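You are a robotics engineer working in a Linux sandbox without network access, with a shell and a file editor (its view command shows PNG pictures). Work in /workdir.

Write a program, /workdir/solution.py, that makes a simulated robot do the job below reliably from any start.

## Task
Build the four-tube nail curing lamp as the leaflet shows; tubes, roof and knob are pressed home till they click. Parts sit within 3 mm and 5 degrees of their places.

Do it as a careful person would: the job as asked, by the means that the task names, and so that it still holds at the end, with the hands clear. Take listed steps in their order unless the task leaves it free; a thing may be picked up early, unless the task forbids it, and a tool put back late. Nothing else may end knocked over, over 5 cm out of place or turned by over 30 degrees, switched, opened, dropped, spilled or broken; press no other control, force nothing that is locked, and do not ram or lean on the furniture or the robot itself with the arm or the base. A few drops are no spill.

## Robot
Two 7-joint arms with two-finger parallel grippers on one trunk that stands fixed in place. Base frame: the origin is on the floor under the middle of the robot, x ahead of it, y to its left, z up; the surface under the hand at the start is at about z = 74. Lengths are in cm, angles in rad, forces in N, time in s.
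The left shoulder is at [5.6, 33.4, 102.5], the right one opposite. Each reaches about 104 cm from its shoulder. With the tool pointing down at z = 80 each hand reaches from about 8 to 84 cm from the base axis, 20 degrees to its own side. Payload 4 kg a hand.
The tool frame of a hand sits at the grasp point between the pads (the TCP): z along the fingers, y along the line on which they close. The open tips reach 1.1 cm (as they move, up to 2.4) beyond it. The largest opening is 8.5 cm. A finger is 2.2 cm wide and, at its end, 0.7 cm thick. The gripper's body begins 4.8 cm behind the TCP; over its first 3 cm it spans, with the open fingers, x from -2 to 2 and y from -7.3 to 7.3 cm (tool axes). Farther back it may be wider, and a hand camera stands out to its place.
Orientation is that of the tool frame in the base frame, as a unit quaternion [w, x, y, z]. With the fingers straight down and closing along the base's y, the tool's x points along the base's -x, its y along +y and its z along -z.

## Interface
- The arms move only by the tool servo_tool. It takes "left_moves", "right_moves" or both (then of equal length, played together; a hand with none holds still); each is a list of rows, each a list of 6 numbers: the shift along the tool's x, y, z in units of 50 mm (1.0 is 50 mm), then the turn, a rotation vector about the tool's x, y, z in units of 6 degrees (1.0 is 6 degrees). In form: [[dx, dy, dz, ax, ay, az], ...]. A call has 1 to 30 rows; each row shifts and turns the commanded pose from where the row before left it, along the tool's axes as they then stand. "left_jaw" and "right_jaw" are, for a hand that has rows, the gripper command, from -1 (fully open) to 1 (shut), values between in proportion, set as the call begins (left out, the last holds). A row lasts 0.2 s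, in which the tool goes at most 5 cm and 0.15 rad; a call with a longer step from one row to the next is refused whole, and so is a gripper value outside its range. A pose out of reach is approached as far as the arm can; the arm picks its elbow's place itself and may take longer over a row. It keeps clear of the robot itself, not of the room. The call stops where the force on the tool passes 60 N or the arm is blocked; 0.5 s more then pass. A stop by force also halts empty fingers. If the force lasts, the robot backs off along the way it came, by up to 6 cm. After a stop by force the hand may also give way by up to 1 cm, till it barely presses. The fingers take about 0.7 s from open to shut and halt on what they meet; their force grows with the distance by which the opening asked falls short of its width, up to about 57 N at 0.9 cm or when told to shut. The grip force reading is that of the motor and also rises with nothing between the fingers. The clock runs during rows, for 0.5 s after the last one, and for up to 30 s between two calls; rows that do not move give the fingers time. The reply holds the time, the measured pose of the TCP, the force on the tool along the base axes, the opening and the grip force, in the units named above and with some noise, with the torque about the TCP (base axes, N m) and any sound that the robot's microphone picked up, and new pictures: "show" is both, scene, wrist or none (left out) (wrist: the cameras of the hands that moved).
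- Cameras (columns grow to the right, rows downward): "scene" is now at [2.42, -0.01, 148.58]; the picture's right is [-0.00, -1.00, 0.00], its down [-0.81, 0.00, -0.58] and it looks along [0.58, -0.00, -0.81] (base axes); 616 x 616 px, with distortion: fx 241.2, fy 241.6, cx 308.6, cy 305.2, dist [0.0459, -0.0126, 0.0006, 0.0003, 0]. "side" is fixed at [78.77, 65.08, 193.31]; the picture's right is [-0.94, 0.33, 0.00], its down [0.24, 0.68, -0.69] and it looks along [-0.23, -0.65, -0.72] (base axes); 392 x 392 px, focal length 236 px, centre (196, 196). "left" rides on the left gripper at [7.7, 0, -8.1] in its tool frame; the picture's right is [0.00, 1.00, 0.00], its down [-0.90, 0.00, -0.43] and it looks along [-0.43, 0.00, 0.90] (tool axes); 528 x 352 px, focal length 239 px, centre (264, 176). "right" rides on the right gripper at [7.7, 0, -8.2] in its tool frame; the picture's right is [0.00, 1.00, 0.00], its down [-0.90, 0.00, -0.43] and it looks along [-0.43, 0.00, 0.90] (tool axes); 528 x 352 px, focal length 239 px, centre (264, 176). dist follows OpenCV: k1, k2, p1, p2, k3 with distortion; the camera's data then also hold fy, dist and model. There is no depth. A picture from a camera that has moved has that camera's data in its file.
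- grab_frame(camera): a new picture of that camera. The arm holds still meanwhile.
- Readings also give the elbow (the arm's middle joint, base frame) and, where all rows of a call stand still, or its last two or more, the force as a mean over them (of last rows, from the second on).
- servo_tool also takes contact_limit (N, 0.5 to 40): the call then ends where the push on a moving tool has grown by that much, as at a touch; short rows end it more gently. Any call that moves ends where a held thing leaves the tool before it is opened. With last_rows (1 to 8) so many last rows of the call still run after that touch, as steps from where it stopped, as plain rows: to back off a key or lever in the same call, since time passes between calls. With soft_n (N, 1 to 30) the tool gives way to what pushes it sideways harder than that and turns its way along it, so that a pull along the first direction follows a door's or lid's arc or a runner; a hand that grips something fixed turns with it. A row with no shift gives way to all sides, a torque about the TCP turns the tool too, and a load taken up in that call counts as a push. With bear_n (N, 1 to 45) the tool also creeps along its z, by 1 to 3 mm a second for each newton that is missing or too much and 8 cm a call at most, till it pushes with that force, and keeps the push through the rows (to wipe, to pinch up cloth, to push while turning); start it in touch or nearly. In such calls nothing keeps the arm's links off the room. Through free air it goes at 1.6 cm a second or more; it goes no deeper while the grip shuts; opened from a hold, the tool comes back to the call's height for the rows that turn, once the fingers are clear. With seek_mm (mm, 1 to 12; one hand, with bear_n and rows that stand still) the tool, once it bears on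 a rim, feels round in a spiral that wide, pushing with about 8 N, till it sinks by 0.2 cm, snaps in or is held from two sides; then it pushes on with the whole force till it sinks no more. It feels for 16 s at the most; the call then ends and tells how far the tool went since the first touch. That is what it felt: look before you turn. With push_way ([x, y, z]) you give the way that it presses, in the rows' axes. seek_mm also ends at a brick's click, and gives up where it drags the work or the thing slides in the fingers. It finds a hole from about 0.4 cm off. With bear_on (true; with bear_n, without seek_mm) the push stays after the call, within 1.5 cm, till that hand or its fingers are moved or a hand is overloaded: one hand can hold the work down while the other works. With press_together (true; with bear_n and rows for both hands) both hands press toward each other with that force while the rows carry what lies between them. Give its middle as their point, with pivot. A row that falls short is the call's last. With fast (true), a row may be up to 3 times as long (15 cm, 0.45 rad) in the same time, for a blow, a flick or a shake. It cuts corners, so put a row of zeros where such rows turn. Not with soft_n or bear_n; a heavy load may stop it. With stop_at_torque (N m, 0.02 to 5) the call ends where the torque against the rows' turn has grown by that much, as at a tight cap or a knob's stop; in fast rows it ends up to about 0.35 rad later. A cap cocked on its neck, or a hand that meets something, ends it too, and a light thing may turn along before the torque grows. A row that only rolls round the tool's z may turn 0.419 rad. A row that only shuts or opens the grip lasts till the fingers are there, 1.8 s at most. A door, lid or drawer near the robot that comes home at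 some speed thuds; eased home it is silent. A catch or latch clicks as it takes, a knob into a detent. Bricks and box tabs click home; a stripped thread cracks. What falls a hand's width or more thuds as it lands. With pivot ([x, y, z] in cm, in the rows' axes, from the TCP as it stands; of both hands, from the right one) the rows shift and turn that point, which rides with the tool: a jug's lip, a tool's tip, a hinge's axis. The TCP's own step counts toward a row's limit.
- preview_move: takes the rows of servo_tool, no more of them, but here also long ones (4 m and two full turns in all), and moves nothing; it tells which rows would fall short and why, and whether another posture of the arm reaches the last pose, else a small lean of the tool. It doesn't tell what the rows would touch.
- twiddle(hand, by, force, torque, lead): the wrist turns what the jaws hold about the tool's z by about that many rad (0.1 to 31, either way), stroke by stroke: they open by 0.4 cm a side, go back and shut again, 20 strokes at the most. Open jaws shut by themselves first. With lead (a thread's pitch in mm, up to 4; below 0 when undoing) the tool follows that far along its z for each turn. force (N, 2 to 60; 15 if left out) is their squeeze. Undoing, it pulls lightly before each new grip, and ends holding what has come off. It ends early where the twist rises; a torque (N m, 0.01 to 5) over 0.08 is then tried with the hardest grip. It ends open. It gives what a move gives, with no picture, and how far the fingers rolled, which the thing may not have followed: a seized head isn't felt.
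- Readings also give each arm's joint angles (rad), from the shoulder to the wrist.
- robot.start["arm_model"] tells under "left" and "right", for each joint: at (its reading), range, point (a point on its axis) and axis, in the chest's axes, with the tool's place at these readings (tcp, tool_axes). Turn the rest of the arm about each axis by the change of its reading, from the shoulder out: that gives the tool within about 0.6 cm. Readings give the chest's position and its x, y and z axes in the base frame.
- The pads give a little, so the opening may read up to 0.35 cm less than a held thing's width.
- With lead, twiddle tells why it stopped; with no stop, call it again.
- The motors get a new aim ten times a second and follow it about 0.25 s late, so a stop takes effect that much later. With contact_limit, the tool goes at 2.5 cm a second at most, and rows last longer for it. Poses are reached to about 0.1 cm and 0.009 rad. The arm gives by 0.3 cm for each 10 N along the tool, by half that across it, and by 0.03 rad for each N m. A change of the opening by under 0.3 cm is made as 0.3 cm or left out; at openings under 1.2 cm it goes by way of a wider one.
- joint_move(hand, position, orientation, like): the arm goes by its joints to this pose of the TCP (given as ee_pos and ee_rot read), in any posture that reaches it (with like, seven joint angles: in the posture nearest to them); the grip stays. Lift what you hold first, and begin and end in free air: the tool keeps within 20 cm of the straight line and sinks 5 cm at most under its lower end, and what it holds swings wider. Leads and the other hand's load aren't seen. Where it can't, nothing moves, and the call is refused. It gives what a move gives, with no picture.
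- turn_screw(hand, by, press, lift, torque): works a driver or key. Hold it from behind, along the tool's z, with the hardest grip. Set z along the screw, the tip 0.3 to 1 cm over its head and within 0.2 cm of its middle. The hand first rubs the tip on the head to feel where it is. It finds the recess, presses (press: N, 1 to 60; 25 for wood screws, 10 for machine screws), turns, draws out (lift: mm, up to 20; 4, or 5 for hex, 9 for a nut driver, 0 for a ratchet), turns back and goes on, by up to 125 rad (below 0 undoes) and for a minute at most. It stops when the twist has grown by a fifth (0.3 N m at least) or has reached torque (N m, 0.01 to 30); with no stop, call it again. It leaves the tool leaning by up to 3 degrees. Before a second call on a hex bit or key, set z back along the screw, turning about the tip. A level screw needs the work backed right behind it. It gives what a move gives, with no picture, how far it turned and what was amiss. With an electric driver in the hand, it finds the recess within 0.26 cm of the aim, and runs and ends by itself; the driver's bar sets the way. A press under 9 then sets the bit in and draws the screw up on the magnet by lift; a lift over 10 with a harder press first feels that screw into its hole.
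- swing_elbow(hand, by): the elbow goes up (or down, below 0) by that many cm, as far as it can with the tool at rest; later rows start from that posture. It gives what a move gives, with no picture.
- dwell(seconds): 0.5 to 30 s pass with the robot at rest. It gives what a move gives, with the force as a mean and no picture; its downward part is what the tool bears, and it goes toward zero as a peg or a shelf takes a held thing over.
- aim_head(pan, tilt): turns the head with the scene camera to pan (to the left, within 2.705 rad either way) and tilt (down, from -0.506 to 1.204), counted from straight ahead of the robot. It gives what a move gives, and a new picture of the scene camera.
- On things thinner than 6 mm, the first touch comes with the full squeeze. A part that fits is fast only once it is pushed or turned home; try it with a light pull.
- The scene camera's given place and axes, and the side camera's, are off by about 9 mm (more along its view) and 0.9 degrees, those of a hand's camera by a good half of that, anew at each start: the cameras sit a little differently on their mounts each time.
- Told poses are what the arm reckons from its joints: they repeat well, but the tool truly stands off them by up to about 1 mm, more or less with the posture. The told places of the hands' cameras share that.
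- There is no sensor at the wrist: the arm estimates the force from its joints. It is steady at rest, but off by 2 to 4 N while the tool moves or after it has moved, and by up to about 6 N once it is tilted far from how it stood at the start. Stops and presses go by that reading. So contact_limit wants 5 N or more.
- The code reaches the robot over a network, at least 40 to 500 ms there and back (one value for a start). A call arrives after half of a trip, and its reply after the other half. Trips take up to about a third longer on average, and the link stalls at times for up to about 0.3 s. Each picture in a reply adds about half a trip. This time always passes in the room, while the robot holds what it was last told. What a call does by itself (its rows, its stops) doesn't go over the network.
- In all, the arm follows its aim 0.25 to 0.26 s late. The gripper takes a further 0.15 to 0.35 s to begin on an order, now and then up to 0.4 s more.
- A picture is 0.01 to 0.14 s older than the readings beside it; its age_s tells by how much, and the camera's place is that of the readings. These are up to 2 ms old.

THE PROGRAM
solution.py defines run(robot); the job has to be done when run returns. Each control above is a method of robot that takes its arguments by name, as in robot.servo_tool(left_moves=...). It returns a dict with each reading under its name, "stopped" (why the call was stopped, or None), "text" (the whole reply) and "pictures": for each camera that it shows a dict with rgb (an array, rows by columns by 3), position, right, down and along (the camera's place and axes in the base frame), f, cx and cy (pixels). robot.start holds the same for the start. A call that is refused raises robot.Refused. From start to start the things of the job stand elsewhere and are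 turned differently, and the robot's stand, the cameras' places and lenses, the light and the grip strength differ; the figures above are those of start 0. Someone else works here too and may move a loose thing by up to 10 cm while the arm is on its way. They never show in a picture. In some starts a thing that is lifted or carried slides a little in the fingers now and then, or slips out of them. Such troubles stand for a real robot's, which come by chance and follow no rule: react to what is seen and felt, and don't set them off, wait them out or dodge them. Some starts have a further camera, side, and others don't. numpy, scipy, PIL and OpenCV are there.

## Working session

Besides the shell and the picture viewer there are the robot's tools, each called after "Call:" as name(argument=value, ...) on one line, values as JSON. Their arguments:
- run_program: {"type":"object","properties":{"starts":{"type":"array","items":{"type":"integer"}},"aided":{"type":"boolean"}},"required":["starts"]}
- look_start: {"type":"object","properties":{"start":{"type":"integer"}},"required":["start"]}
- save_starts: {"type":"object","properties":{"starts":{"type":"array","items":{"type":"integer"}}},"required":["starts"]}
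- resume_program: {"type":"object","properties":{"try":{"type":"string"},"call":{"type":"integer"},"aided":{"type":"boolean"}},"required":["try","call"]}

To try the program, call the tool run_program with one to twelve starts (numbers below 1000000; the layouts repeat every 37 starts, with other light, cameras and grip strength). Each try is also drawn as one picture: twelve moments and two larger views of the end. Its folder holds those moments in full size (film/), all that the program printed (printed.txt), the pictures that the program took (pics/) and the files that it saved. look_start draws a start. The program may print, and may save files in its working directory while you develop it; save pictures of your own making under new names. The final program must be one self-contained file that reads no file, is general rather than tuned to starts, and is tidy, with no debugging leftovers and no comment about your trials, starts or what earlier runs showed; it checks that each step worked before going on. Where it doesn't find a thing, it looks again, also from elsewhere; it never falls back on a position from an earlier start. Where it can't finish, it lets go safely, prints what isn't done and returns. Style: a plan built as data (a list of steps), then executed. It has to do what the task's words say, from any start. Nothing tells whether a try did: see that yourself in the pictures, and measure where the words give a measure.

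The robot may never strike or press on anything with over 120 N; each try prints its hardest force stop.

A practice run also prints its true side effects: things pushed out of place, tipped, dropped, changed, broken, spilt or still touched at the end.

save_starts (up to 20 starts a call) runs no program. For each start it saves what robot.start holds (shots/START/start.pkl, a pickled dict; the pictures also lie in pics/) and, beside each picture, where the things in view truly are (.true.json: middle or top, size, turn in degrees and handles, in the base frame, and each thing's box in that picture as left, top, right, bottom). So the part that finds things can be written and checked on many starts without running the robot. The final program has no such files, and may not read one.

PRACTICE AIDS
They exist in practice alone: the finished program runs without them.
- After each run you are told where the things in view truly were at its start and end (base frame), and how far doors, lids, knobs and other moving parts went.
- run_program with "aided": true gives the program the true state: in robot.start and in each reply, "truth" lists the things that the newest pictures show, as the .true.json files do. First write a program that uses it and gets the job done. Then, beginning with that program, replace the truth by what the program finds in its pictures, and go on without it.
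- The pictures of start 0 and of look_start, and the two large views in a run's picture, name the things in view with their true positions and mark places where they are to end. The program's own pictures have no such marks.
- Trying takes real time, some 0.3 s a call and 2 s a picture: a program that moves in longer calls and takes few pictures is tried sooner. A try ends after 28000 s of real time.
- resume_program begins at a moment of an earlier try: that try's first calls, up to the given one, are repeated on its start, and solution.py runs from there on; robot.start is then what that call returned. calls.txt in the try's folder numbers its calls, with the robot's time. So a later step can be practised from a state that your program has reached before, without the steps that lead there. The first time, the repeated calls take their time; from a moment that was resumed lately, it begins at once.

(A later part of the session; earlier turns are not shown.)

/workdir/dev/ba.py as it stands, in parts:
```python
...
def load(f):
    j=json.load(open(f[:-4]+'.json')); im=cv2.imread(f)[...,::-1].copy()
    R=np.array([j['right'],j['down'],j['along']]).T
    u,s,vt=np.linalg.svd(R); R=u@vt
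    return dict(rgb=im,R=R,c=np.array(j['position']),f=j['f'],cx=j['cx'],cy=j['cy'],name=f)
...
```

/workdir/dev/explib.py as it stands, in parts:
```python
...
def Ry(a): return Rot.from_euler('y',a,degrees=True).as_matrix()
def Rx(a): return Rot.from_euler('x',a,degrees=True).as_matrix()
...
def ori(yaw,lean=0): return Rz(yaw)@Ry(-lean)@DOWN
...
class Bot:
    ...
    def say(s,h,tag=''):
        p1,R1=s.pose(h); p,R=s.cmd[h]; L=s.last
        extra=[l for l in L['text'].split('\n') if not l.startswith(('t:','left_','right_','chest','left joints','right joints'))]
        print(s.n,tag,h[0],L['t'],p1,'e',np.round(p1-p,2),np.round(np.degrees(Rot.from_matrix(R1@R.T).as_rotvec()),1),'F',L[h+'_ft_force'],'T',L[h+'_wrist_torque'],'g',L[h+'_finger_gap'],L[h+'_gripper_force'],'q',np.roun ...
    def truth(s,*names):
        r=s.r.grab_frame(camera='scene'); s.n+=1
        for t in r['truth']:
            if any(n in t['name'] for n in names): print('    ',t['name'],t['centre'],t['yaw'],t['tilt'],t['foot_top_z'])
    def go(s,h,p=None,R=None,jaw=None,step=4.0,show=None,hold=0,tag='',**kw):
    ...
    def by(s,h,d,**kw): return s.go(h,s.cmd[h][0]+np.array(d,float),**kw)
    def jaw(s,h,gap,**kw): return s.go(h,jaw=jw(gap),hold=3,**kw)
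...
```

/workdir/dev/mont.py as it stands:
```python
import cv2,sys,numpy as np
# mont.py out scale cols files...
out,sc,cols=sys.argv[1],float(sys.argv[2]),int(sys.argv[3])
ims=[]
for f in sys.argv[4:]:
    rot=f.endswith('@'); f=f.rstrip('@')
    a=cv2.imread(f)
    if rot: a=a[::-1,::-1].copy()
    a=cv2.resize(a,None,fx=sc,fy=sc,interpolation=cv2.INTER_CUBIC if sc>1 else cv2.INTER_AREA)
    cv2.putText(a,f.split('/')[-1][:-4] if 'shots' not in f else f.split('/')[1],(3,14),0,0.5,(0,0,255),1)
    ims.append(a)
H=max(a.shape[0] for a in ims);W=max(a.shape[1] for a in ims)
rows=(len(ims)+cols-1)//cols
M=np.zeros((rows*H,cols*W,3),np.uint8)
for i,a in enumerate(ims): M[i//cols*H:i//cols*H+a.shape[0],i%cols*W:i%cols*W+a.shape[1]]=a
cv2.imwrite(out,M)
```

```bash
cd /workdir; head -62 runs/007_start2/printed.txt | grep -v -E '^     (plug-in lamp tube \[48.7|lamp tube board|tube lamp leaf)' | sed 's/ q \[.*\]//; s/  */ /g' | cut -c1-200; P=runs/007_start2/pics;  python3 dev/mont.py pics/a.png 0.9 4 $(ls $P/*_right.png $P/*_left.png | grep -v 000_| sed 's/$/@/')
```

```text
1 l 1.2 [44.96 35.02 99.93] e [-0.04 0.02 -0.07] [-0.1 -0. -0.1] F [0.5, 0.2, 0.3] T [-0.09, 0.08, 0.22] g 8.53 0.1
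2 zero l 2.0 [44.98 35. 99.98] e [-0.02 0. -0.02] [0. 0. 0.] F [0.9, 0.2, 0.1] T [-0.07, 0.13, 0.2] g 8.53 0.1
3 zero l 2.9 [44.98 34.99 99.98] e [-0.02 -0.01 -0.02] [0. 0. 0.] F [0.9, 0.1, 0.1] T [-0.06, 0.13, 0.21] g 8.53 0.0
4 zero l 3.7 [44.98 34.99 99.98] e [-0.02 -0.01 -0.02] [0. 0. 0.] F [0.8, 0.0, 0.1] T [-0.04, 0.12, 0.22] g 8.53 0.1
5 .05 l 4.5 [45.11 35.03 99.97] e [ 0.06 0.03 -0.03] [0. 0. 0.] F [0.5, 0.1, 0.7] T [-0.07, 0.06, 0.16] g 8.53 0.0
6 .05 l 5.4 [45.11 35.03 99.97] e [ 0.01 0.03 -0.03] [0. 0. 0.] F [0.5, 0.2, 0.6] T [-0.07, 0.07, 0.16] g 8.53 0.1
7 .05 l 6.2 [45.2 34.98 99.99] e [ 0.05 -0.02 -0.01] [0. 0. 0.] F [0.6, 0.8, 0.2] T [-0.16, 0.05, 0.15] g 8.53 0.0
8 .05 l 7.0 [45.2 34.98 99.99] e [ 0. -0.02 -0.01] [0. 0. 0.] F [0.3, 0.7, 0.3] T [-0.14, 0.0, 0.14] g 8.53 0.0
9 .2 l 7.8 [45.21 35.21 99.98] e [ 0.01 0.01 -0.02] [-0.1 -0. 0. ] F [0.5, -0.7, -0.3] T [0.08, 0.02, -0.01] g 8.53 0.1
10 .2 l 8.7 [ 45.2 35.42 100.01] e [0. 0.02 0.01] [0. 0. 0.] F [1.4, -0.2, 0.3] T [-0.01, -0.05, 0.12] g 8.53 0.0
11 .2 l 9.5 [45.26 35.6 99.99] e [ 0.06 -0. -0.01] [-0.1 -0. 0. ] F [1.3, 0.1, 1.3] T [-0.14, 0.02, 0.25] g 8.53 0.0
12 .2 l 10.3 [45.24 35.83 99.96] e [ 0.04 0.03 -0.04] [0. 0. 0.] F [0.5, 0.0, 1.8] T [-0.09, -0.11, 0.17] g 8.53 0.1
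13 1 l 12.0 [45.25 35.79 99.03] e [ 0.05 -0.01 0.03] [0. 0. 0.] F [-0.6, 0.8, 1.1] T [-0.05, -0.07, 0.16] g 8.53 0.0
14 1 l 13.6 [45.25 35.76 98.02] e [ 0.05 -0.04 0.02] [0. 0. 0.] F [0.2, 1.2, 1.7] T [-0.02, -0.08, 0.25] g 8.53 0.2
15 1 slow l 16.2 [45.24 35.75 97.01] e [ 0.04 -0.05 0.01] [0. 0. 0.] F [-0.3, 1.7, 1.5] T [-0.25, -0.18, 0.24] g 8.53 0.0
16 1 slow l 18.9 [45.22 35.8 95.99] e [ 0.02 -0. -0.01] [0. 0. 0.] F [-0.9, 2.2, 1.5] T [-0.18, -0.26, 0.12] g 8.53 0.1
17 r 21.9 [ 37.28 -29.44 90.24] e [-0.04 0.03 -0.01] [ 0.2 0.1 -0.1] F [-0.8, 0.6, -0.7] T [-0.14, -0.03, -0.12] g 2.95 0.1
18 r 23.2 [ 37.31 -29.48 81.2 ] e [-0.01 -0.01 -0.05] [0.1 0.1 0.1] F [-0.5, -0.9, 0.7] T [0.18, -0.11, -0.08] g 2.95 0.0
19 r 24.5 [ 37.24 -29.48 78.23] e [-0.08 -0.01 -0.02] [ 0.1 0.1 -0.1] F [-0.5, 0.0, 0.7] T [0.14, 0.05, -0.08] g 2.95 0.1
20 r 26.5 [ 37.25 -29.47 78.24] e [-0.07 -0. -0.01] [ 0.2 0. -0.1] F [-0.4, 0.1, 0.7] T [0.08, -0.02, -0.06] g 0.4 39.4
21 r 28.2 [ 37.33 -29.45 88.3 ] e [0.01 0.02 0.05] [0.1 0.1 0.1] F [-0.4, -0.3, -2.1] T [0.0, -0.04, -0.09] g 0.4 39.0
 mirror pan [43.8, -28.9, 86.3] -85.0 0 [85.5, 87.1]
23 r 30.9 [41.14 2.08 87.95] e [-0.06 0.08 0. ] [0.1 0.2 0.2] F [0.0, -0.7, -0.5] T [0.02, 0.08, -0.02] g 0.4 39.1
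24 r 32.6 [41.17 2.08 78.93] e [-0.03 0.08 -0.02] [-0. 0.3 0.2] F [-0.7, -1.3, -0.6] T [0.15, 0.04, 0.04] g 0.4 39.2
 mirror pan [47.6, 2.0, 76.5] -90.0 1 [75.5, 77.4]
26 r 34.8 [41.17 2.04 78.26] e [-0.03 0.04 0.81] [0.1 0.2 0.2] F [-0.2, -0.4, 1.3] T [0.15, -0.1, -0.1] g 0.4 39.4 stopped in row 7 (right hand): the force on the tool changed by as much as was asked;
27 r 35.7 [41.19 2.03 78.33] e [-0.01 0.03 -0.03] [-0. 0.5 0.2] F [-0.7, 0.1, -0.2] T [-0.05, -0.07, -0.04] g 0.4 40.0
28 r 37.8 [41.82 2.06 78.31] e [-0.38 0.06 -0.05] [-0. 0.3 0.2] F [-5.7, -0.7, 0.5] T [0.21, -0.13, -0.03] g 0.4 39.6
 tube lamp body [50.0, 2.0, 79.1] -90.0 0 [74.0, 84.2]
 mirror pan [48.3, 2.1, 76.0] -90.0 0 [75.1, 76.8]
30 r 40.3 [41.82 2.05 78.32] e [-0.38 0.05 -0.04] [-0. 0.3 0.2] F [-1.5, -1.0, 1.6] T [0.02, -0.3, -0.01] g 2.0 0.1
31 r 41.5 [42.15 2.01 88.38] e [-0.05 0.01 0.02] [0.2 0.3 0.2] F [-0.5, 0.0, 0.7] T [0.01, -0.09, 0.04] g 2.0 0.1
 tube lamp body [50.0, 2.0, 79.1] -90.0 0 [74.0, 84.2]
 mirror pan [48.3, 2.0, 75.9] -90.0 0 [75.1, 76.7]
33 r 45.0 [ 44.97 -25.02 100.07] e [-0.03 -0.02 0.07] [ 0. -0.1 0.2] F [-1.2, 0.6, 0.9] T [-0.17, -0.02, -0.1] g 2.0 0.1
34 l 46.5 [53.24 25.4 87.19] e [ 0.05 -0.1 -0.02] [ 0. 0.1 -0.2] F [-1.9, -1.5, 2.8] T [0.2, -0.05, 0.2] g 4.28 0.1
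35 l 47.7 [53.15 25.45 79.73] e [-0.04 -0.05 0.02] [-0.1 -0. -0.2] F [0.5, -0.5, 2.2] T [0.21, 0.05, 0.3] g 4.28 0.1
36 l 49.4 [53.2 25.45 77.25] e [ 0.01 -0.05 0.04] [-0.1 0.1 -0.1] F [-0.1, 0.5, 4.1] T [-0.07, 0.16, 0.25] g 4.28 0.1
37 l 51.3 [53.23 25.46 77.37] e [ 0.04 -0.04 0.16] [ 0. -0. -0.1] F [-0.1, -1.0, 5.6] T [0.0, 0.16, 0.07] g 3.2 42.4
38 l 53.1 [53.18 25.49 87.26] e [-0.01 -0.01 0.05] [ 0. -0. -0.1] F [-1.1, -1.4, 0.6] T [0.28, -0.38, 0.05] g 3.2 42.7
 tube lamp body [50.0, 2.0, 79.1] -90.0 0 [74.0, 84.2]
40 l 54.8 [49.92 10.05 86.54] e [-0.02 -0.05 -0.02] [ 0.1 -0. -0.1] F [-0.8, 1.3, 1.5] T [0.03, 0.13, 0.02] g 3.2 42.7
41 l 55.9 [50.85 10.06 80.56] e [-0.09 -0.04 0. ] [ 0. -0. -0.1] F [-1.5, -0.5, 3.3] T [0.15, 0.08, 0.23] g 3.2 43.3
42 l 56.8 [51.49 10.05 80.54] e [-0.05 -0.05 -0.02] [ 0. -0. -0.1] F [-1.6, 0.1, 2.2] T [0.04, -0.23, 0.13] g 3.2 42.8
43 l 58.1 [51.68 10.1 80.56] e [-0.06 0. 0. ] [ 0. -0. -0.1] F [-1.9, 0.4, 1.1] T [-0.11, -0.18, 0.16] g 3.2 42.6
44 l 59.4 [51.76 10.06 80.6 ] e [-0.18 -0.04 0.04] [ 0. 0.1 -0.1] F [-5.6, 1.8, 2.7] T [-0.19, -0.27, 0.07] g 3.2 42.9
45 l 60.6 [52.16 10.06 80.75] e [ 0.02 -0.04 0.19] [ 0. -0.3 -0.1] F [-2.1, 0.0, 3.8] T [-0.09, -0.24, 0.15] g 3.2 42.9
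46 l 61.8 [52.26 10.06 80.73] e [-0.08 -0.04 0.17] [ 0. -0.3 -0.1] F [-3.8, 0.5, 4.7] T [0.04, -0.43, 0.06] g 3.2 43.0
47 l 63.0 [52.39 10.1 80.73] e [-0.15 0. 0.17] [ 0. -0.1 -0.2] F [-6.4, 1.9, 5.7] T [0.03, -0.37, 0.09] g 3.2 43.0
48 l 64.3 [52.71 10.12 80.74] e [-0.03 0.02 0.18] [ 0. -0.2 0. ] F [-4.0, 1.5, 4.6] T [-0.06, -0.58, 0.07] g 3.2 42.6
49 l 65.5 [52.79 10.09 80.75] e [-0.15 -0.01 0.19] [ 0. -0.1 -0.1] F [-7.2, 1.7, 5.7] T [-0.15, -0.44, 0.04] g 3.2 43.4
50 l 66.7 [52.8 10.09 80.76] e [-0.34 -0.01 0.2 ] [ 0.1 0.1 -0.1] F [-10.1, 2.9, 6.3] T [-0.11, -0.41, 0.07] g 3.2 42.8
51 l 68.0 [52.93 10.07 80.76] e [-0.41 -0.03 0.2 ] [ 0. 0.2 -0.2] F [-12.0, 3.7, 7.0] T [-0.25, -0.18, 0.2] g 3.2 43.0
52 l 69.2 [53.09 10.1 80.74] e [-0.45 0. 0.18] [ 0. 0.2 -0.2] F [-11.6, 4.2, 7.7] T [-0.32, -0.09, 0.04] g 3.2 43.2
53 l 70.0 [53.09 10.1 80.74] e [-0.45 0. 0.18] [ 0. 0.2 -0.2] F [-11.5, 4.1, 7.6] T [-0.32, -0.09, 0.07] g 3.2 42.7
 tube lamp body [50.2, 2.1, 79.1] -91.0 0 [74.0, 84.2]
```

View /workdir/pics/a.png

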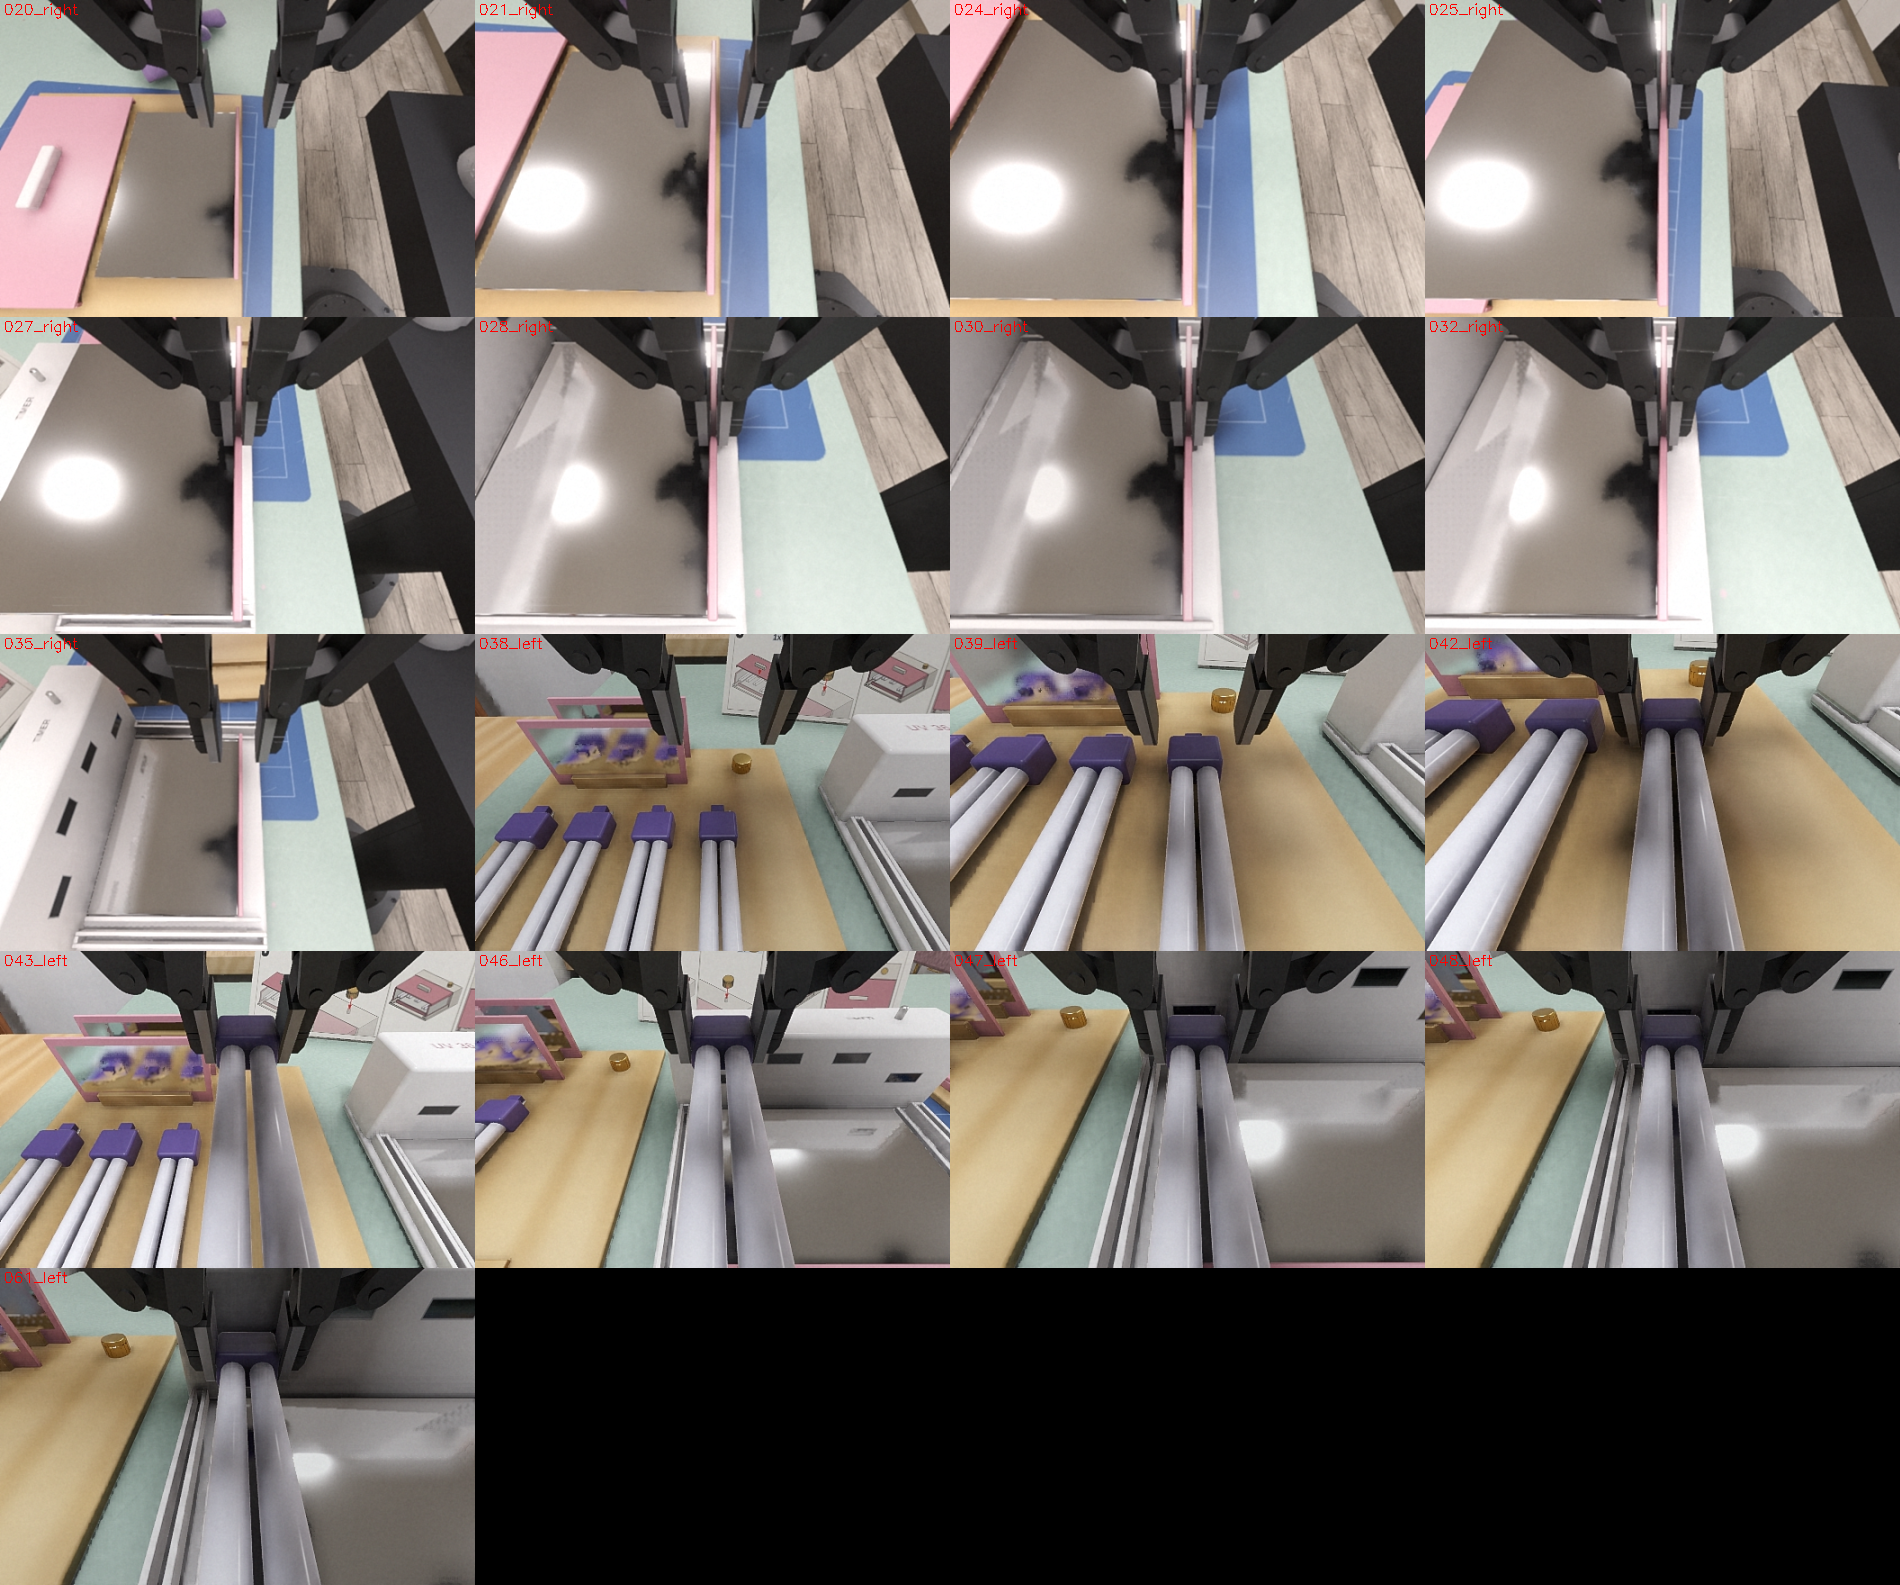

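```bash
cd /workdir; python3 - <<'E'
import pickle,numpy as np
for i in range(0,37):
    s=pickle.load(open(f'shots/{i}/start.pkl','rb'))
    print(i,np.round(s['left_joint angles'],1),np.round(s['right_joint angles'],1),np.round(s['left_elbow']),np.round(s['right_elbow']))
E
grep -o ' [lr] [0-9.]* \[[^]]*\]\|q \[[^]]*\]' runs/007_start2/printed.txt | paste - - | sed -n '17,40p'
```

```text
0 [-0.8  0.7 -1.7  1.5  0.7  1.7  2.4] [ 0.1  0.4 -0.5  1.4  0.2  1.5  2.5] [ 23.  53. 135.] [ 20. -32. 142.]
1 [-1.   0.4 -1.4  1.5  0.4  1.6  2.7] [ 0.4  0.4 -0.3  1.2  0.1  1.6  2.5] [ 15.  48. 141.] [ 21. -27. 141.]
2 [ 2.4 -0.8  1.3  1.5  0.8  1.8  2.2] [ 0.7  0.3 -0.1  1.5  0.   1.4  2.3] [ 28.  53. 132.] [ 17. -24. 142.]
3 [-0.9  0.4 -1.4  1.5  0.4  1.5  2.7] [ 0.4  0.4 -0.3  1.4  0.1  1.4  2.4] [ 16.  47. 141.] [ 22. -28. 141.]
4 [-0.2  0.5 -0.8  1.5  0.3  1.3  2.6] [-0.5  0.4 -1.   1.5  0.4  1.4  2.6] [ 25.  38. 140.] [ 21. -43. 141.]
5 [-0.1  0.3 -0.4  1.4  0.1  1.4  2.9] [ 0.   0.6 -0.6  1.3  0.3  1.4  2.5] [ 18.  35. 143.] [ 28. -33. 138.]
6 [ 0.5  0.4  0.9  1.4 -0.3  1.4 -2.7] [ 0.7  0.3 -0.1  1.5  0.   1.3  2.4] [ 22.  25. 141.] [ 16. -25. 143.]
7 [-0.   0.2 -0.5  1.5  0.1  1.5  2.6] [-0.4  0.5 -1.   1.4  0.4  1.4  2.5] [ 15.  34. 144.] [ 24. -41. 139.]
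8 [-0.5  0.4 -0.8  1.4  0.3  1.4  2.8] [-0.3  0.3 -0.9  1.5  0.2  1.5  2.6] [ 21.  42. 141.] [ 16. -37. 143.]
9 [-0.2  0.4 -0.5  1.5  0.2  1.3  2.8] [ 0.2  0.6 -0.5  1.2  0.3  1.4  2.5] [ 20.  36. 142.] [ 29. -29. 137.]
10 [-0.6  0.6 -1.3  1.4  0.6  1.6  2.5] [ 0.   0.3 -0.7  1.4  0.2  1.4  2.5] [ 24.  48. 138.] [ 20. -34. 142.]
11 [ 0.5  0.5  1.2  1.4 -0.5  1.6 -2.6] [ 0.4  0.4 -0.3  1.2  0.1  1.6  2.5] [ 25.  23. 139.] [ 22. -27. 141.]
12 [-0.   0.2 -0.5  1.5  0.1  1.4  2.6] [-0.3  0.5 -0.9  1.4  0.4  1.4  2.5] [ 15.  34. 144.] [ 26. -39. 139.]
13 [-0.3  0.4 -0.7  1.5  0.2  1.3  2.7] [ 0.1  0.4 -0.6  1.4  0.2  1.5  2.5] [ 21.  38. 141.] [ 20. -32. 142.]
14 [ 0.   0.2 -0.4  1.5  0.1  1.5  2.7] [-0.1  0.5 -0.7  1.4  0.4  1.4  2.5] [ 14.  33. 144.] [ 27. -35. 139.]
15 [ 0.6  0.5  1.2  1.4 -0.5  1.6 -2.7] [-0.1  0.5 -0.7  1.3  0.3  1.4  2.5] [ 24.  21. 139.] [ 27. -35. 139.]
16 [-0.8  0.3 -1.   1.6  0.2  1.4  2.9] [ 0.8  0.3 -0.   1.4  0.   1.4  2.3] [ 13.  41. 143.] [ 17. -23. 142.]
17 [-0.5  0.5 -0.8  1.4  0.4  1.4  2.8] [ 0.3  0.4 -0.3  1.4  0.1  1.4  2.4] [ 23.  42. 140.] [ 22. -28. 141.]
18 [ 1.1  0.4  1.6  1.6 -0.4  1.6 -2.6] [ 0.7  0.4 -0.   1.5  0.   1.3  2.3] [ 15.  19. 141.] [ 17. -23. 142.]
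19 [ 0.3  0.4  0.7  1.5 -0.2  1.4 -2.8] [ 0.8  0.3  0.   1.3 -0.   1.5  2.4] [ 20.  29. 142.] [ 16. -24. 142.]
20 [-0.5  0.3 -0.8  1.5  0.2  1.4  2.8] [ 0.3  0.4 -0.4  1.3  0.1  1.5  2.5] [ 17.  40. 142.] [ 21. -30. 142.]
21 [-0.4  0.3 -0.7  1.5  0.2  1.5  2.8] [ 0.6  0.3 -0.2  1.5  0.   1.3  2.4] [ 17.  38. 143.] [ 16. -27. 143.]
22 [-0.1  0.2 -0.5  1.6  0.1  1.4  2.7] [-0.3  0.3 -1.   1.5  0.3  1.5  2.5] [ 14.  34. 144.] [ 19. -38. 142.]
23 [-0.7  0.5 -1.2  1.6  0.5  1.3  2.6] [-0.4  0.6 -1.1  1.5  0.5  1.4  2.4] [ 20.  46. 140.] [ 26. -43. 138.]
24 [-0.4  0.7 -1.2  1.5  0.6  1.4  2.3] [-0.2  0.6 -0.9  1.4  0.4  1.4  2.5] [ 29.  44. 136.] [ 27. -39. 139.]
25 [-0.1  0.4 -0.6  1.5  0.2  1.3  2.7] [-0.5  0.4 -1.2  1.5  0.4  1.5  2.4] [ 22.  36. 141.] [ 19. -41. 142.]
26 [-0.7  0.5 -1.2  1.6  0.5  1.4  2.6] [ 0.1  0.3 -0.6  1.3  0.2  1.6  2.5] [ 20.  46. 140.] [ 19. -33. 142.]
27 [ 0.7  0.4  1.2  1.6 -0.4  1.4 -2.6] [ 0.4  0.4 -0.3  1.4  0.1  1.4  2.5] [ 20.  22. 140.] [ 21. -28. 142.]
28 [ 1.1  0.4  1.5  1.5 -0.4  1.6 -2.7] [ 0.4  0.4 -0.3  1.3  0.1  1.4  2.5] [ 14.  20. 142.] [ 22. -27. 141.]
29 [-0.4  0.1 -0.7  1.6  0.1  1.5  2.8] [ 0.3  0.4 -0.5  1.3  0.2  1.5  2.4] [  9.  35. 144.] [ 22. -29. 142.]
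30 [-0.2  0.3 -0.8  1.4  0.2  1.5  2.5] [-0.2  0.3 -0.8  1.5  0.2  1.5  2.5] [ 19.  36. 142.] [ 18. -36. 143.]
31 [-0.5  0.3 -0.8  1.5  0.2  1.4  2.8] [ 0.1  0.4 -0.6  1.4  0.2  1.4  2.4] [ 18.  40. 142.] [ 21. -32. 142.]
32 [-0.7  0.6 -1.3  1.5  0.5  1.5  2.5] [-0.   0.3 -0.6  1.4  0.2  1.5  2.6] [ 23.  47. 138.] [ 17. -34. 143.]
33 [-0.2  0.2 -0.6  1.5  0.1  1.4  2.7] [ 0.   0.4 -0.7  1.4  0.2  1.4  2.4] [ 13.  35. 144.] [ 21. -33. 142.]
34 [-0.7  0.6 -1.3  1.5  0.5  1.5  2.5] [ 0.6  0.3 -0.1  1.4  0.   1.4  2.4] [ 23.  47. 138.] [ 16. -26. 143.]
35 [-0.2  0.5 -0.8  1.4  0.4  1.4  2.5] [-0.4  0.6 -1.1  1.4  0.5  1.5  2.4] [ 26.  39. 139.] [ 27. -42. 138.]
36 [-0.5  0.3 -0.8  1.4  0.3  1.5  2.8] [-0.   0.3 -0.7  1.5  0.2  1.4  2.5] [ 18.  40. 142.] [ 20. -34. 142.]
 r 21.9 [ 37.28 -29.44  90.24]	q [0.4, 0.2, 0.3, 2.1, -0.1, 0.8, 1.7]
 r 23.2 [ 37.31 -29.48  81.2 ]	q [0.3, 0.4, 0.2, 2.3, -0.2, 0.5, 1.8]
 r 24.5 [ 37.24 -29.48  78.23]	q [0.2, 0.5, 0.2, 2.3, -0.3, 0.4, 1.8]
 r 26.5 [ 37.25 -29.47  78.24]	q [0.2, 0.5, 0.2, 2.3, -0.3, 0.3, 1.8]
 r 28.2 [ 37.33 -29.45  88.3 ]	q [0.4, 0.3, 0.3, 2.2, -0.1, 0.7, 1.7]
 r 30.9 [41.14  2.08 87.95]	q [0.9, 0.6, 0.2, 1.6, -0.2, 1.0, 0.9]
 r 32.6 [41.17  2.08 78.93]	q [0.9, 0.8, 0.2, 1.7, -0.2, 0.8, 1.0]
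 r 34.8 [41.17  2.04 78.26]	q [0.9, 0.8, 0.2, 1.7, -0.2, 0.7, 1.0]
 r 35.7 [41.19  2.03 78.33]	q [0.9, 0.8, 0.2, 1.7, -0.2, 0.7, 1.0]
 r 37.8 [41.82  2.06 78.31]	q [0.9, 0.8, 0.2, 1.6, -0.2, 0.7, 1.0]
 r 40.3 [41.82  2.05 78.32]	q [0.9, 0.8, 0.2, 1.6, -0.2, 0.7, 1.0]
 r 41.5 [42.15  2.01 88.38]	q [0.9, 0.6, 0.2, 1.6, -0.2, 1.0, 0.9]
 r 45.0 [ 44.97 -25.02 100.07]	q [0.2, 0.3, -0.0, 1.7, 0.0, 1.2, 2.9]
 l 46.5 [53.24 25.4  87.19]	q [2.5, -1.0, 1.6, 2.1, 1.5, 1.2, 1.7]
 l 47.7 [53.15 25.45 79.73]	q [2.5, -1.2, 1.8, 2.1, 1.7, 1.2, 1.6]
 l 49.4 [53.2  25.45 77.25]	q [2.5, -1.2, 1.8, 2.1, 1.8, 1.2, 1.6]
 l 51.3 [53.23 25.46 77.37]	q [2.5, -1.2, 1.8, 2.1, 1.8, 1.2, 1.6]
 l 53.1 [53.18 25.49 87.26]	q [2.5, -1.0, 1.6, 2.1, 1.5, 1.2, 1.7]
 l 54.8 [49.92 10.05 86.54]	q [2.9, -1.0, 1.7, 2.0, 1.5, 1.3, 1.4]
 l 55.9 [50.85 10.06 80.56]	q [2.9, -1.1, 1.8, 2.0, 1.6, 1.2, 1.3]
 l 56.8 [51.49 10.05 80.54]	q [2.9, -1.1, 1.8, 2.0, 1.6, 1.2, 1.4]
 l 58.1 [51.68 10.1  80.56]	q [2.9, -1.1, 1.8, 2.0, 1.6, 1.2, 1.4]
 l 59.4 [51.76 10.06 80.6 ]	q [2.9, -1.1, 1.8, 2.0, 1.6, 1.2, 1.4]
 l 60.6 [52.16 10.06 80.75]	q [2.9, -1.1, 1.8, 2.0, 1.6, 1.2, 1.4]
```

```bash
cd /workdir; cat dev/explib.py > solution.py; cat >> solution.py <<'E'
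def run(robot):
    b=Bot(robot)
    b.cmd['left']=(np.array([51.54,10.1,80.56]),ori(0,20))
    b.by('left',[0,0,0.17])
    # hold: lean backward and to the right
    R=Ry(22)@Rx(10)@ori(-90)
    tip=np.array([58,2,83.2])
    p=tip-2.35*R[:,2]
    b.go('right',[58,-15,95],R,jaw=1)
    b.go('right',p+[0,0,4],R)
    b.go('right',p+[0,0,-.5],R,step=.3,contact_limit=6)
    b.go('right',hold=10,bear_n=35,bear_on=True,show='both')
    b.truth('body')
    b.by('left',[1.0,0,0],step=.2,hold=2)
    for i in range(8):
        r=b.by('left',[.15,0,0],hold=2); b.say('right','      ')
        if 'click' in r['text']: break
    b.go('left',show='both')
    b.truth('tube','body')
    b.by('left',[-.6,0,0],hold=2)
    b.jaw('left',4.3)
    b.by('left',[-1,0,8],show='both')
    b.truth('tube','body')
E
```

```text
(no output)
```

Call:
resume_program(try="runs/007_start2", call=42, aided=true)

```text
start 2: the program ran to its end; ended at 88 s after 21 calls; force stops 0; side effects: ul body is still touched; picture: runs/008_start2/film.png
truly, at the start (base frame, cm): tube lamp body middle [50.0, 2.0, 79.1], turned -90.0 degrees; mirror pan middle [43.8, -28.9, 76.3], turned -85.0 degrees; mirror side wall middle [61.0, 36.0, 78.6], turned -90.0 degrees; mirror side wall middle [66.0, 36.0, 78.6], turned -90.0 degrees; plug-in lamp tube middle [48.7, 42.0, 75.8], turned -90.0 degrees; plug-in lamp tube middle [48.7, 36.5, 75.8], turned -90.0 degrees; plug-in lamp tube middle [48.7, 31.0, 75.8], turned -90.0 degrees; plug-in lamp tube middle [48.7, 25.5, 75.8], turned -90.0 degrees; lamp roof middle [58.3, -27.8, 76.2], turned -85.0 degrees; timer knob middle [63.5, 22.5, 75.6], turned -90.0 degrees; lamp tube board middle [53.5, 31.5, 75.2], turned -90.0 degrees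; lamp cover board middle [51.2, -28.3, 74.7], turned -85.0 degrees
truly, at the end (base frame, cm): tube lamp body middle [50.0, 2.0, 79.1], turned -90.0 degrees; mirror pan middle [48.3, 2.0, 75.9], turned -90.0 degrees; mirror side wall middle [61.0, 36.0, 78.6], turned -90.0 degrees; mirror side wall middle [66.0, 36.0, 78.6], turned -90.0 degrees; plug-in lamp tube middle [48.7, 42.0, 75.8], turned -90.0 degrees; plug-in lamp tube middle [48.7, 36.5, 75.8], turned -90.0 degrees; plug-in lamp tube middle [48.7, 31.0, 75.8], turned -90.0 degrees; plug-in lamp tube middle [48.4, 10.1, 79.2], turned -90.0 degrees; lamp roof middle [58.3, -27.8, 76.2], turned -85.0 degrees; timer knob middle [63.5, 22.5, 75.6], turned -90.0 degrees; tube lamp leaflet middle [84.6, 1.8, 87.3], turned -102.0 degrees; lamp tube board middle [53.5, 31.5, 75.2], turned -90.0 degrees; lamp cover board middle [51.2, -28.3, 74.7], turned -85.0 degrees
 0.04] [ 0.2  0.5 -0.1] F [-12.2, 4.7, 3.4] T [-0.05, -0.26, 0.21] g 3.2 42.7 q [2.9, -1.1, 1.8, 1.9, 1.6, 1.2, 1.4]
13        r 79.0 [58.78  1.64 85.73] e [-0.09  0.05  0.02] [ 0.  -1.6 -0.1] F [6.9, -8.2, 33.8] T [-0.45, -0.15, -0.06] g 0.0 34.8 q [0.5, 1.2, 0.2, 0.6, -0.5, 1.7, 1.2]
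14  l 80.2 [52.89 10.11 80.79] e [-0.7   0.01  0.06] [ 0.2  0.4 -0.1] F [-15.5, 4.6, 4.3] T [0.08, -0.24, 0.43] g 3.2 42.9 q [2.9, -1.1, 1.8, 1.9, 1.6, 1.2, 1.4] heard: snap
14        r 80.2 [58.78  1.64 85.73] e [-0.09  0.05  0.02] [ 0.  -1.7 -0.1] F [7.0, -8.1, 33.6] T [-0.44, -0.14, -0.05] g 0.0 34.2 q [0.5, 1.2, 0.2, 0.6, -0.5, 1.7, 1.2] heard: snap
15  l 81.5 [52.89 10.11 80.79] e [-0.85  0.01  0.06] [ 0.2  0.4 -0.1] F [-16.9, 4.6, 4.7] T [0.14, -0.25, 0.43] g 3.2 42.3 q [2.9, -1.1, 1.8, 1.9, 1.6, 1.2, 1.4]
15        r 81.5 [58.78  1.64 85.73] e [-0.09  0.05  0.02] [ 0.  -1.7 -0.1] F [7.1, -8.2, 33.7] T [-0.44, -0.15, -0.07] g 0.0 34.6 q [0.5, 1.2, 0.2, 0.6, -0.5, 1.7, 1.2]
16  l 82.3 [52.89 10.11 80.79] e [-0.85  0.01  0.06] [ 0.2  0.4 -0.1] F [-17.0, 4.6, 4.8] T [0.14, -0.23, 0.4] g 3.2 42.7 q [2.9, -1.1, 1.8, 1.9, 1.6, 1.2, 1.4]
     tube lamp body [50.0, 2.0, 79.1] -90.0 0 [74.0, 84.2]
     plug-in lamp tube [48.7, 42.0, 75.8] -90.0 90 [74.8, 76.8]
     plug-in lamp tube [48.7, 36.5, 75.8] -90.0 90 [74.8, 76.8]
     plug-in lamp tube [48.7, 31.0, 75.8] -90.0 90 [74.8, 76.8]
     plug-in lamp tube [48.4, 10.1, 79.2] -90.0 90 [78.2, 80.2]
     lamp tube board [53.5, 31.5, 75.2] -90.0 0 [74.0, 76.4]
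     tube lamp leaflet [84.6, 1.8, 87.3] -102.0 0 [74.0, 100.5]
18  l 83.9 [52.89 10.11 80.79] e [-0.25  0.01  0.06] [ 0.2  0.3 -0.1] F [-5.9, 2.0, 2.0] T [0.14, -0.11, 0.3] g 3.2 43.2 q [2.9, -1.1, 1.8, 1.9, 1.6, 1.2, 1.4]
19  l 85.7 [53.08 10.08 80.81] e [-0.06 -0.02  0.08] [ 0.1 -0.2 -0.1] F [-1.0, -0.2, 1.5] T [0.07, -0.04, -0.03] g 4.28 0.0 q [2.9, -1.1, 1.8, 1.9, 1.6, 1.2, 1.4]
20  l 87.7 [52.15 10.08 88.71] e [ 0.01 -0.02 -0.02] [ 0.1 -0.2 -0.1] F [-1.0, 0.1, 1.3] T [-0.01, -0.03, 0.0] g 4.28 0.1 q [2.9, -1.0, 1.7, 1.9, 1.4, 1.3, 1.5]
     tube lamp body [50.0, 2.0, 79.1] -90.0 0 [74.0, 84.2]
     plug-in lamp tube [48.7, 42.0, 75.8] -90.0 90 [74.8, 76.8]
     plug-in lamp tube [48.7, 36.5, 75.8] -90.0 90 [74.8, 76.8]
     plug-in lamp tube [48.7, 31.0, 75.8] -90.0 90 [74.8, 76.8]
     plug-in lamp tube [48.4, 10.1, 79.2] -90.0 90 [78.2, 80.2]
     tube lamp leaflet [84.6, 1.8, 87.3] -102.0 0 [74.0, 100.5]
     lamp tube board [53.5, 31.5, 75.2] -90.0 0 [74.0, 76.4]
```

```bash
cd /workdir; cat > dev/pr.sh <<'E'
#!/bin/bash
grep -v -E '^     (lamp tube board|tube lamp leaf|lamp cover)' runs/$1*/printed.txt | sed 's/  */ /g; s/-0\. /0 /g; s/-0\.\]/0]/g' | cut -c1-${2:-230}
E
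chmod +x dev/pr.sh; dev/pr.sh 008 | head -24; ls runs/008*/pics; P=runs/008_start2/pics; python3 - <<'E'
import cv2,glob,numpy as np
F=sorted(glob.glob('/workdir/runs/008_start2/pics/*_scene.png'))
a=cv2.imread(F[2])[200:450,200:450];
S=sorted(glob.glob('/workdir/runs/008_start2/pics/*_side.png'))
b=cv2.imread(S[-2] if len(S)>1 else S[0])
cv2.imwrite('/workdir/pics/a.png',np.concatenate([cv2.resize(a,(750,750),interpolation=cv2.INTER_CUBIC),cv2.resize(b,(750,750),interpolation=cv2.INTER_CUBIC)],1))
E
```

```text
1 l 57.8 [51.52 10.07 80.76] e [-0.02 -0.03 0.03] [ 0. 0 -0.1] F [-1.3, 1.2, 0.7] T [-0.01, -0.2, 0.1] g 3.2 42.4 q [2.9, -1.1, 1.8, 2.0, 1.6, 1.2, 1.4]
2 r 61.0 [ 57.94 -15.02 94.98] e [-0.06 -0.02 -0.02] [ 0.1 0.1 -0.1] F [0.5, -0.5, 0.6] T [0.11, 0.04, -0.16] g 0.0 35.2 q [0.3, 0.9, 0.2, 0.8, -0.4, 1.8, 1.4]
3 r 62.6 [58.78 1.62 89.4 ] e [-0.09 0.03 0.05] [0. 0. 0.] F [-0.7, -0.8, 1.3] T [-0.01, 0.02, -0.01] g 0.0 34.7 q [0.5, 1.2, 0.2, 0.4, -0.5, 1.8, 1.1]
4 r 66.4 [58.89 1.62 85.71] e [0.02 0.03 0.86] [ 0.1 -0.1 0. ] F [-0.7, 0.0, 1.1] T [-0.01, -0.11, -0.18] g 0.0 34.5 q [0.5, 1.2, 0.2, 0.5, -0.5, 1.8, 1.2] stopped in row 15 (right hand): the force on the tool changed by as much a
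5 r 69.2 [58.79 1.63 85.73] e [-0.08 0.04 0.02] [ 0. -1.6 -0.1] F [6.7, -8.3, 34.0] T [-0.44, -0.13, -0.04] g 0.0 34.6 q [0.5, 1.2, 0.2, 0.6, -0.5, 1.7, 1.2]
 tube lamp body [50.0, 2.0, 79.1] -90.0 0 [74.0, 84.2]
7 l 71.6 [52.47 10.1 80.79] e [-0.07 0. 0.06] [ 0.1 0 0. ] F [-1.8, 3.1, 1.1] T [-0.29, -0.31, 0.08] g 3.2 43.0 q [2.9, -1.1, 1.8, 1.9, 1.6, 1.2, 1.4]
8 l 72.8 [52.65 10.09 80.81] e [-0.04 -0.01 0.08] [ 0. 0 -0.1] F [-2.3, 2.1, 1.8] T [-0.21, -0.32, 0.1] g 3.2 42.4 q [2.9, -1.1, 1.8, 1.9, 1.6, 1.2, 1.4]
8 r 72.8 [58.79 1.64 85.73] e [-0.08 0.05 0.02] [ 0. -1.6 -0.1] F [6.7, -8.3, 34.0] T [-0.45, -0.12, -0.05] g 0.0 34.6 q [0.5, 1.2, 0.2, 0.6, -0.5, 1.7, 1.2]
9 l 74.1 [52.77 10.11 80.77] e [-0.07 0.01 0.04] [ 0.1 0 0. ] F [-2.5, 2.5, 1.1] T [-0.02, -0.29, 0.15] g 3.2 42.9 q [2.9, -1.1, 1.8, 1.9, 1.6, 1.2, 1.4]
9 r 74.1 [58.79 1.64 85.73] e [-0.08 0.05 0.02] [ 0. -1.6 -0.1] F [6.6, -8.2, 34.1] T [-0.44, -0.13, -0.05] g 0.0 34.2 q [0.5, 1.2, 0.2, 0.6, -0.5, 1.7, 1.2]
10 l 75.3 [52.78 10.12 80.77] e [-0.21 0.02 0.04] [ 0.1 0.2 -0.1] F [-6.1, 3.1, 2.0] T [-0.04, -0.29, 0.17] g 3.2 42.8 q [2.9, -1.1, 1.8, 1.9, 1.6, 1.2, 1.4]
10 r 75.3 [58.78 1.64 85.73] e [-0.09 0.05 0.02] [ 0. -1.6 -0.1] F [6.7, -8.3, 33.9] T [-0.45, -0.13, -0.07] g 0.0 34.5 q [0.5, 1.2, 0.2, 0.6, -0.5, 1.7, 1.2]
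11 l 76.5 [52.79 10.11 80.78] e [-0.35 0.01 0.05] [ 0.2 0.2 -0.1] F [-8.3, 3.7, 2.6] T [0.01, -0.29, 0.18] g 3.2 43.4 q [2.9, -1.1, 1.8, 1.9, 1.6, 1.2, 1.4]
11 r 76.5 [58.78 1.64 85.73] e [-0.09 0.05 0.02] [ 0. -1.6 -0.1] F [6.8, -8.2, 33.9] T [-0.44, -0.13, -0.08] g 0.0 34.1 q [0.5, 1.2, 0.2, 0.6, -0.5, 1.7, 1.2]
12 l 77.8 [52.8 10.12 80.78] e [-0.49 0.02 0.05] [ 0.1 0.4 -0.1] F [-10.5, 3.8, 3.0] T [-0.02, -0.25, 0.2] g 3.2 42.9 q [2.9, -1.1, 1.8, 1.9, 1.6, 1.2, 1.4]
12 r 77.8 [58.78 1.64 85.73] e [-0.09 0.05 0.02] [ 0. -1.6 -0.1] F [6.8, -8.2, 33.9] T [-0.45, -0.14, -0.06] g 0.0 34.9 q [0.5, 1.2, 0.2, 0.6, -0.5, 1.7, 1.2]
13 l 79.0 [52.82 10.11 80.77] e [-0.62 0.01 0.04] [ 0.2 0.5 -0.1] F [-12.2, 4.7, 3.4] T [-0.05, -0.26, 0.21] g 3.2 42.7 q [2.9, -1.1, 1.8, 1.9, 1.6, 1.2, 1.4]
13 r 79.0 [58.78 1.64 85.73] e [-0.09 0.05 0.02] [ 0. -1.6 -0.1] F [6.9, -8.2, 33.8] T [-0.45, -0.15, -0.06] g 0.0 34.8 q [0.5, 1.2, 0.2, 0.6, -0.5, 1.7, 1.2]
14 l 80.2 [52.89 10.11 80.79] e [-0.7 0.01 0.06] [ 0.2 0.4 -0.1] F [-15.5, 4.6, 4.3] T [0.08, -0.24, 0.43] g 3.2 42.9 q [2.9, -1.1, 1.8, 1.9, 1.6, 1.2, 1.4] heard: snap
14 r 80.2 [58.78 1.64 85.73] e [-0.09 0.05 0.02] [ 0. -1.7 -0.1] F [7.0, -8.1, 33.6] T [-0.44, -0.14, -0.05] g 0.0 34.2 q [0.5, 1.2, 0.2, 0.6, -0.5, 1.7, 1.2] heard: snap
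15 l 81.5 [52.89 10.11 80.79] e [-0.85 0.01 0.06] [ 0.2 0.4 -0.1] F [-16.9, 4.6, 4.7] T [0.14, -0.25, 0.43] g 3.2 42.3 q [2.9, -1.1, 1.8, 1.9, 1.6, 1.2, 1.4]
15 r 81.5 [58.78 1.64 85.73] e [-0.09 0.05 0.02] [ 0. -1.7 -0.1] F [7.1, -8.2, 33.7] T [-0.44, -0.15, -0.07] g 0.0 34.6 q [0.5, 1.2, 0.2, 0.6, -0.5, 1.7, 1.2]
16 l 82.3 [52.89 10.11 80.79] e [-0.85 0.01 0.06] [ 0.2 0.4 -0.1] F [-17.0, 4.6, 4.8] T [0.14, -0.23, 0.4] g 3.2 42.7 q [2.9, -1.1, 1.8, 1.9, 1.6, 1.2, 1.4]
051_left.json
051_left.png
058_right.json
058_right.png
058_scene.json
058_scene.png
059_scene.json
059_scene.png
071_left.json
071_left.png
071_scene.json
071_scene.png
072_scene.json
072_scene.png
075_left.json
075_left.png
075_scene.json
075_scene.png
076_scene.json
076_scene.pngTraceback (most recent call last):
  File "<stdin>", line 5, in <module>
IndexError: list index out of range
```

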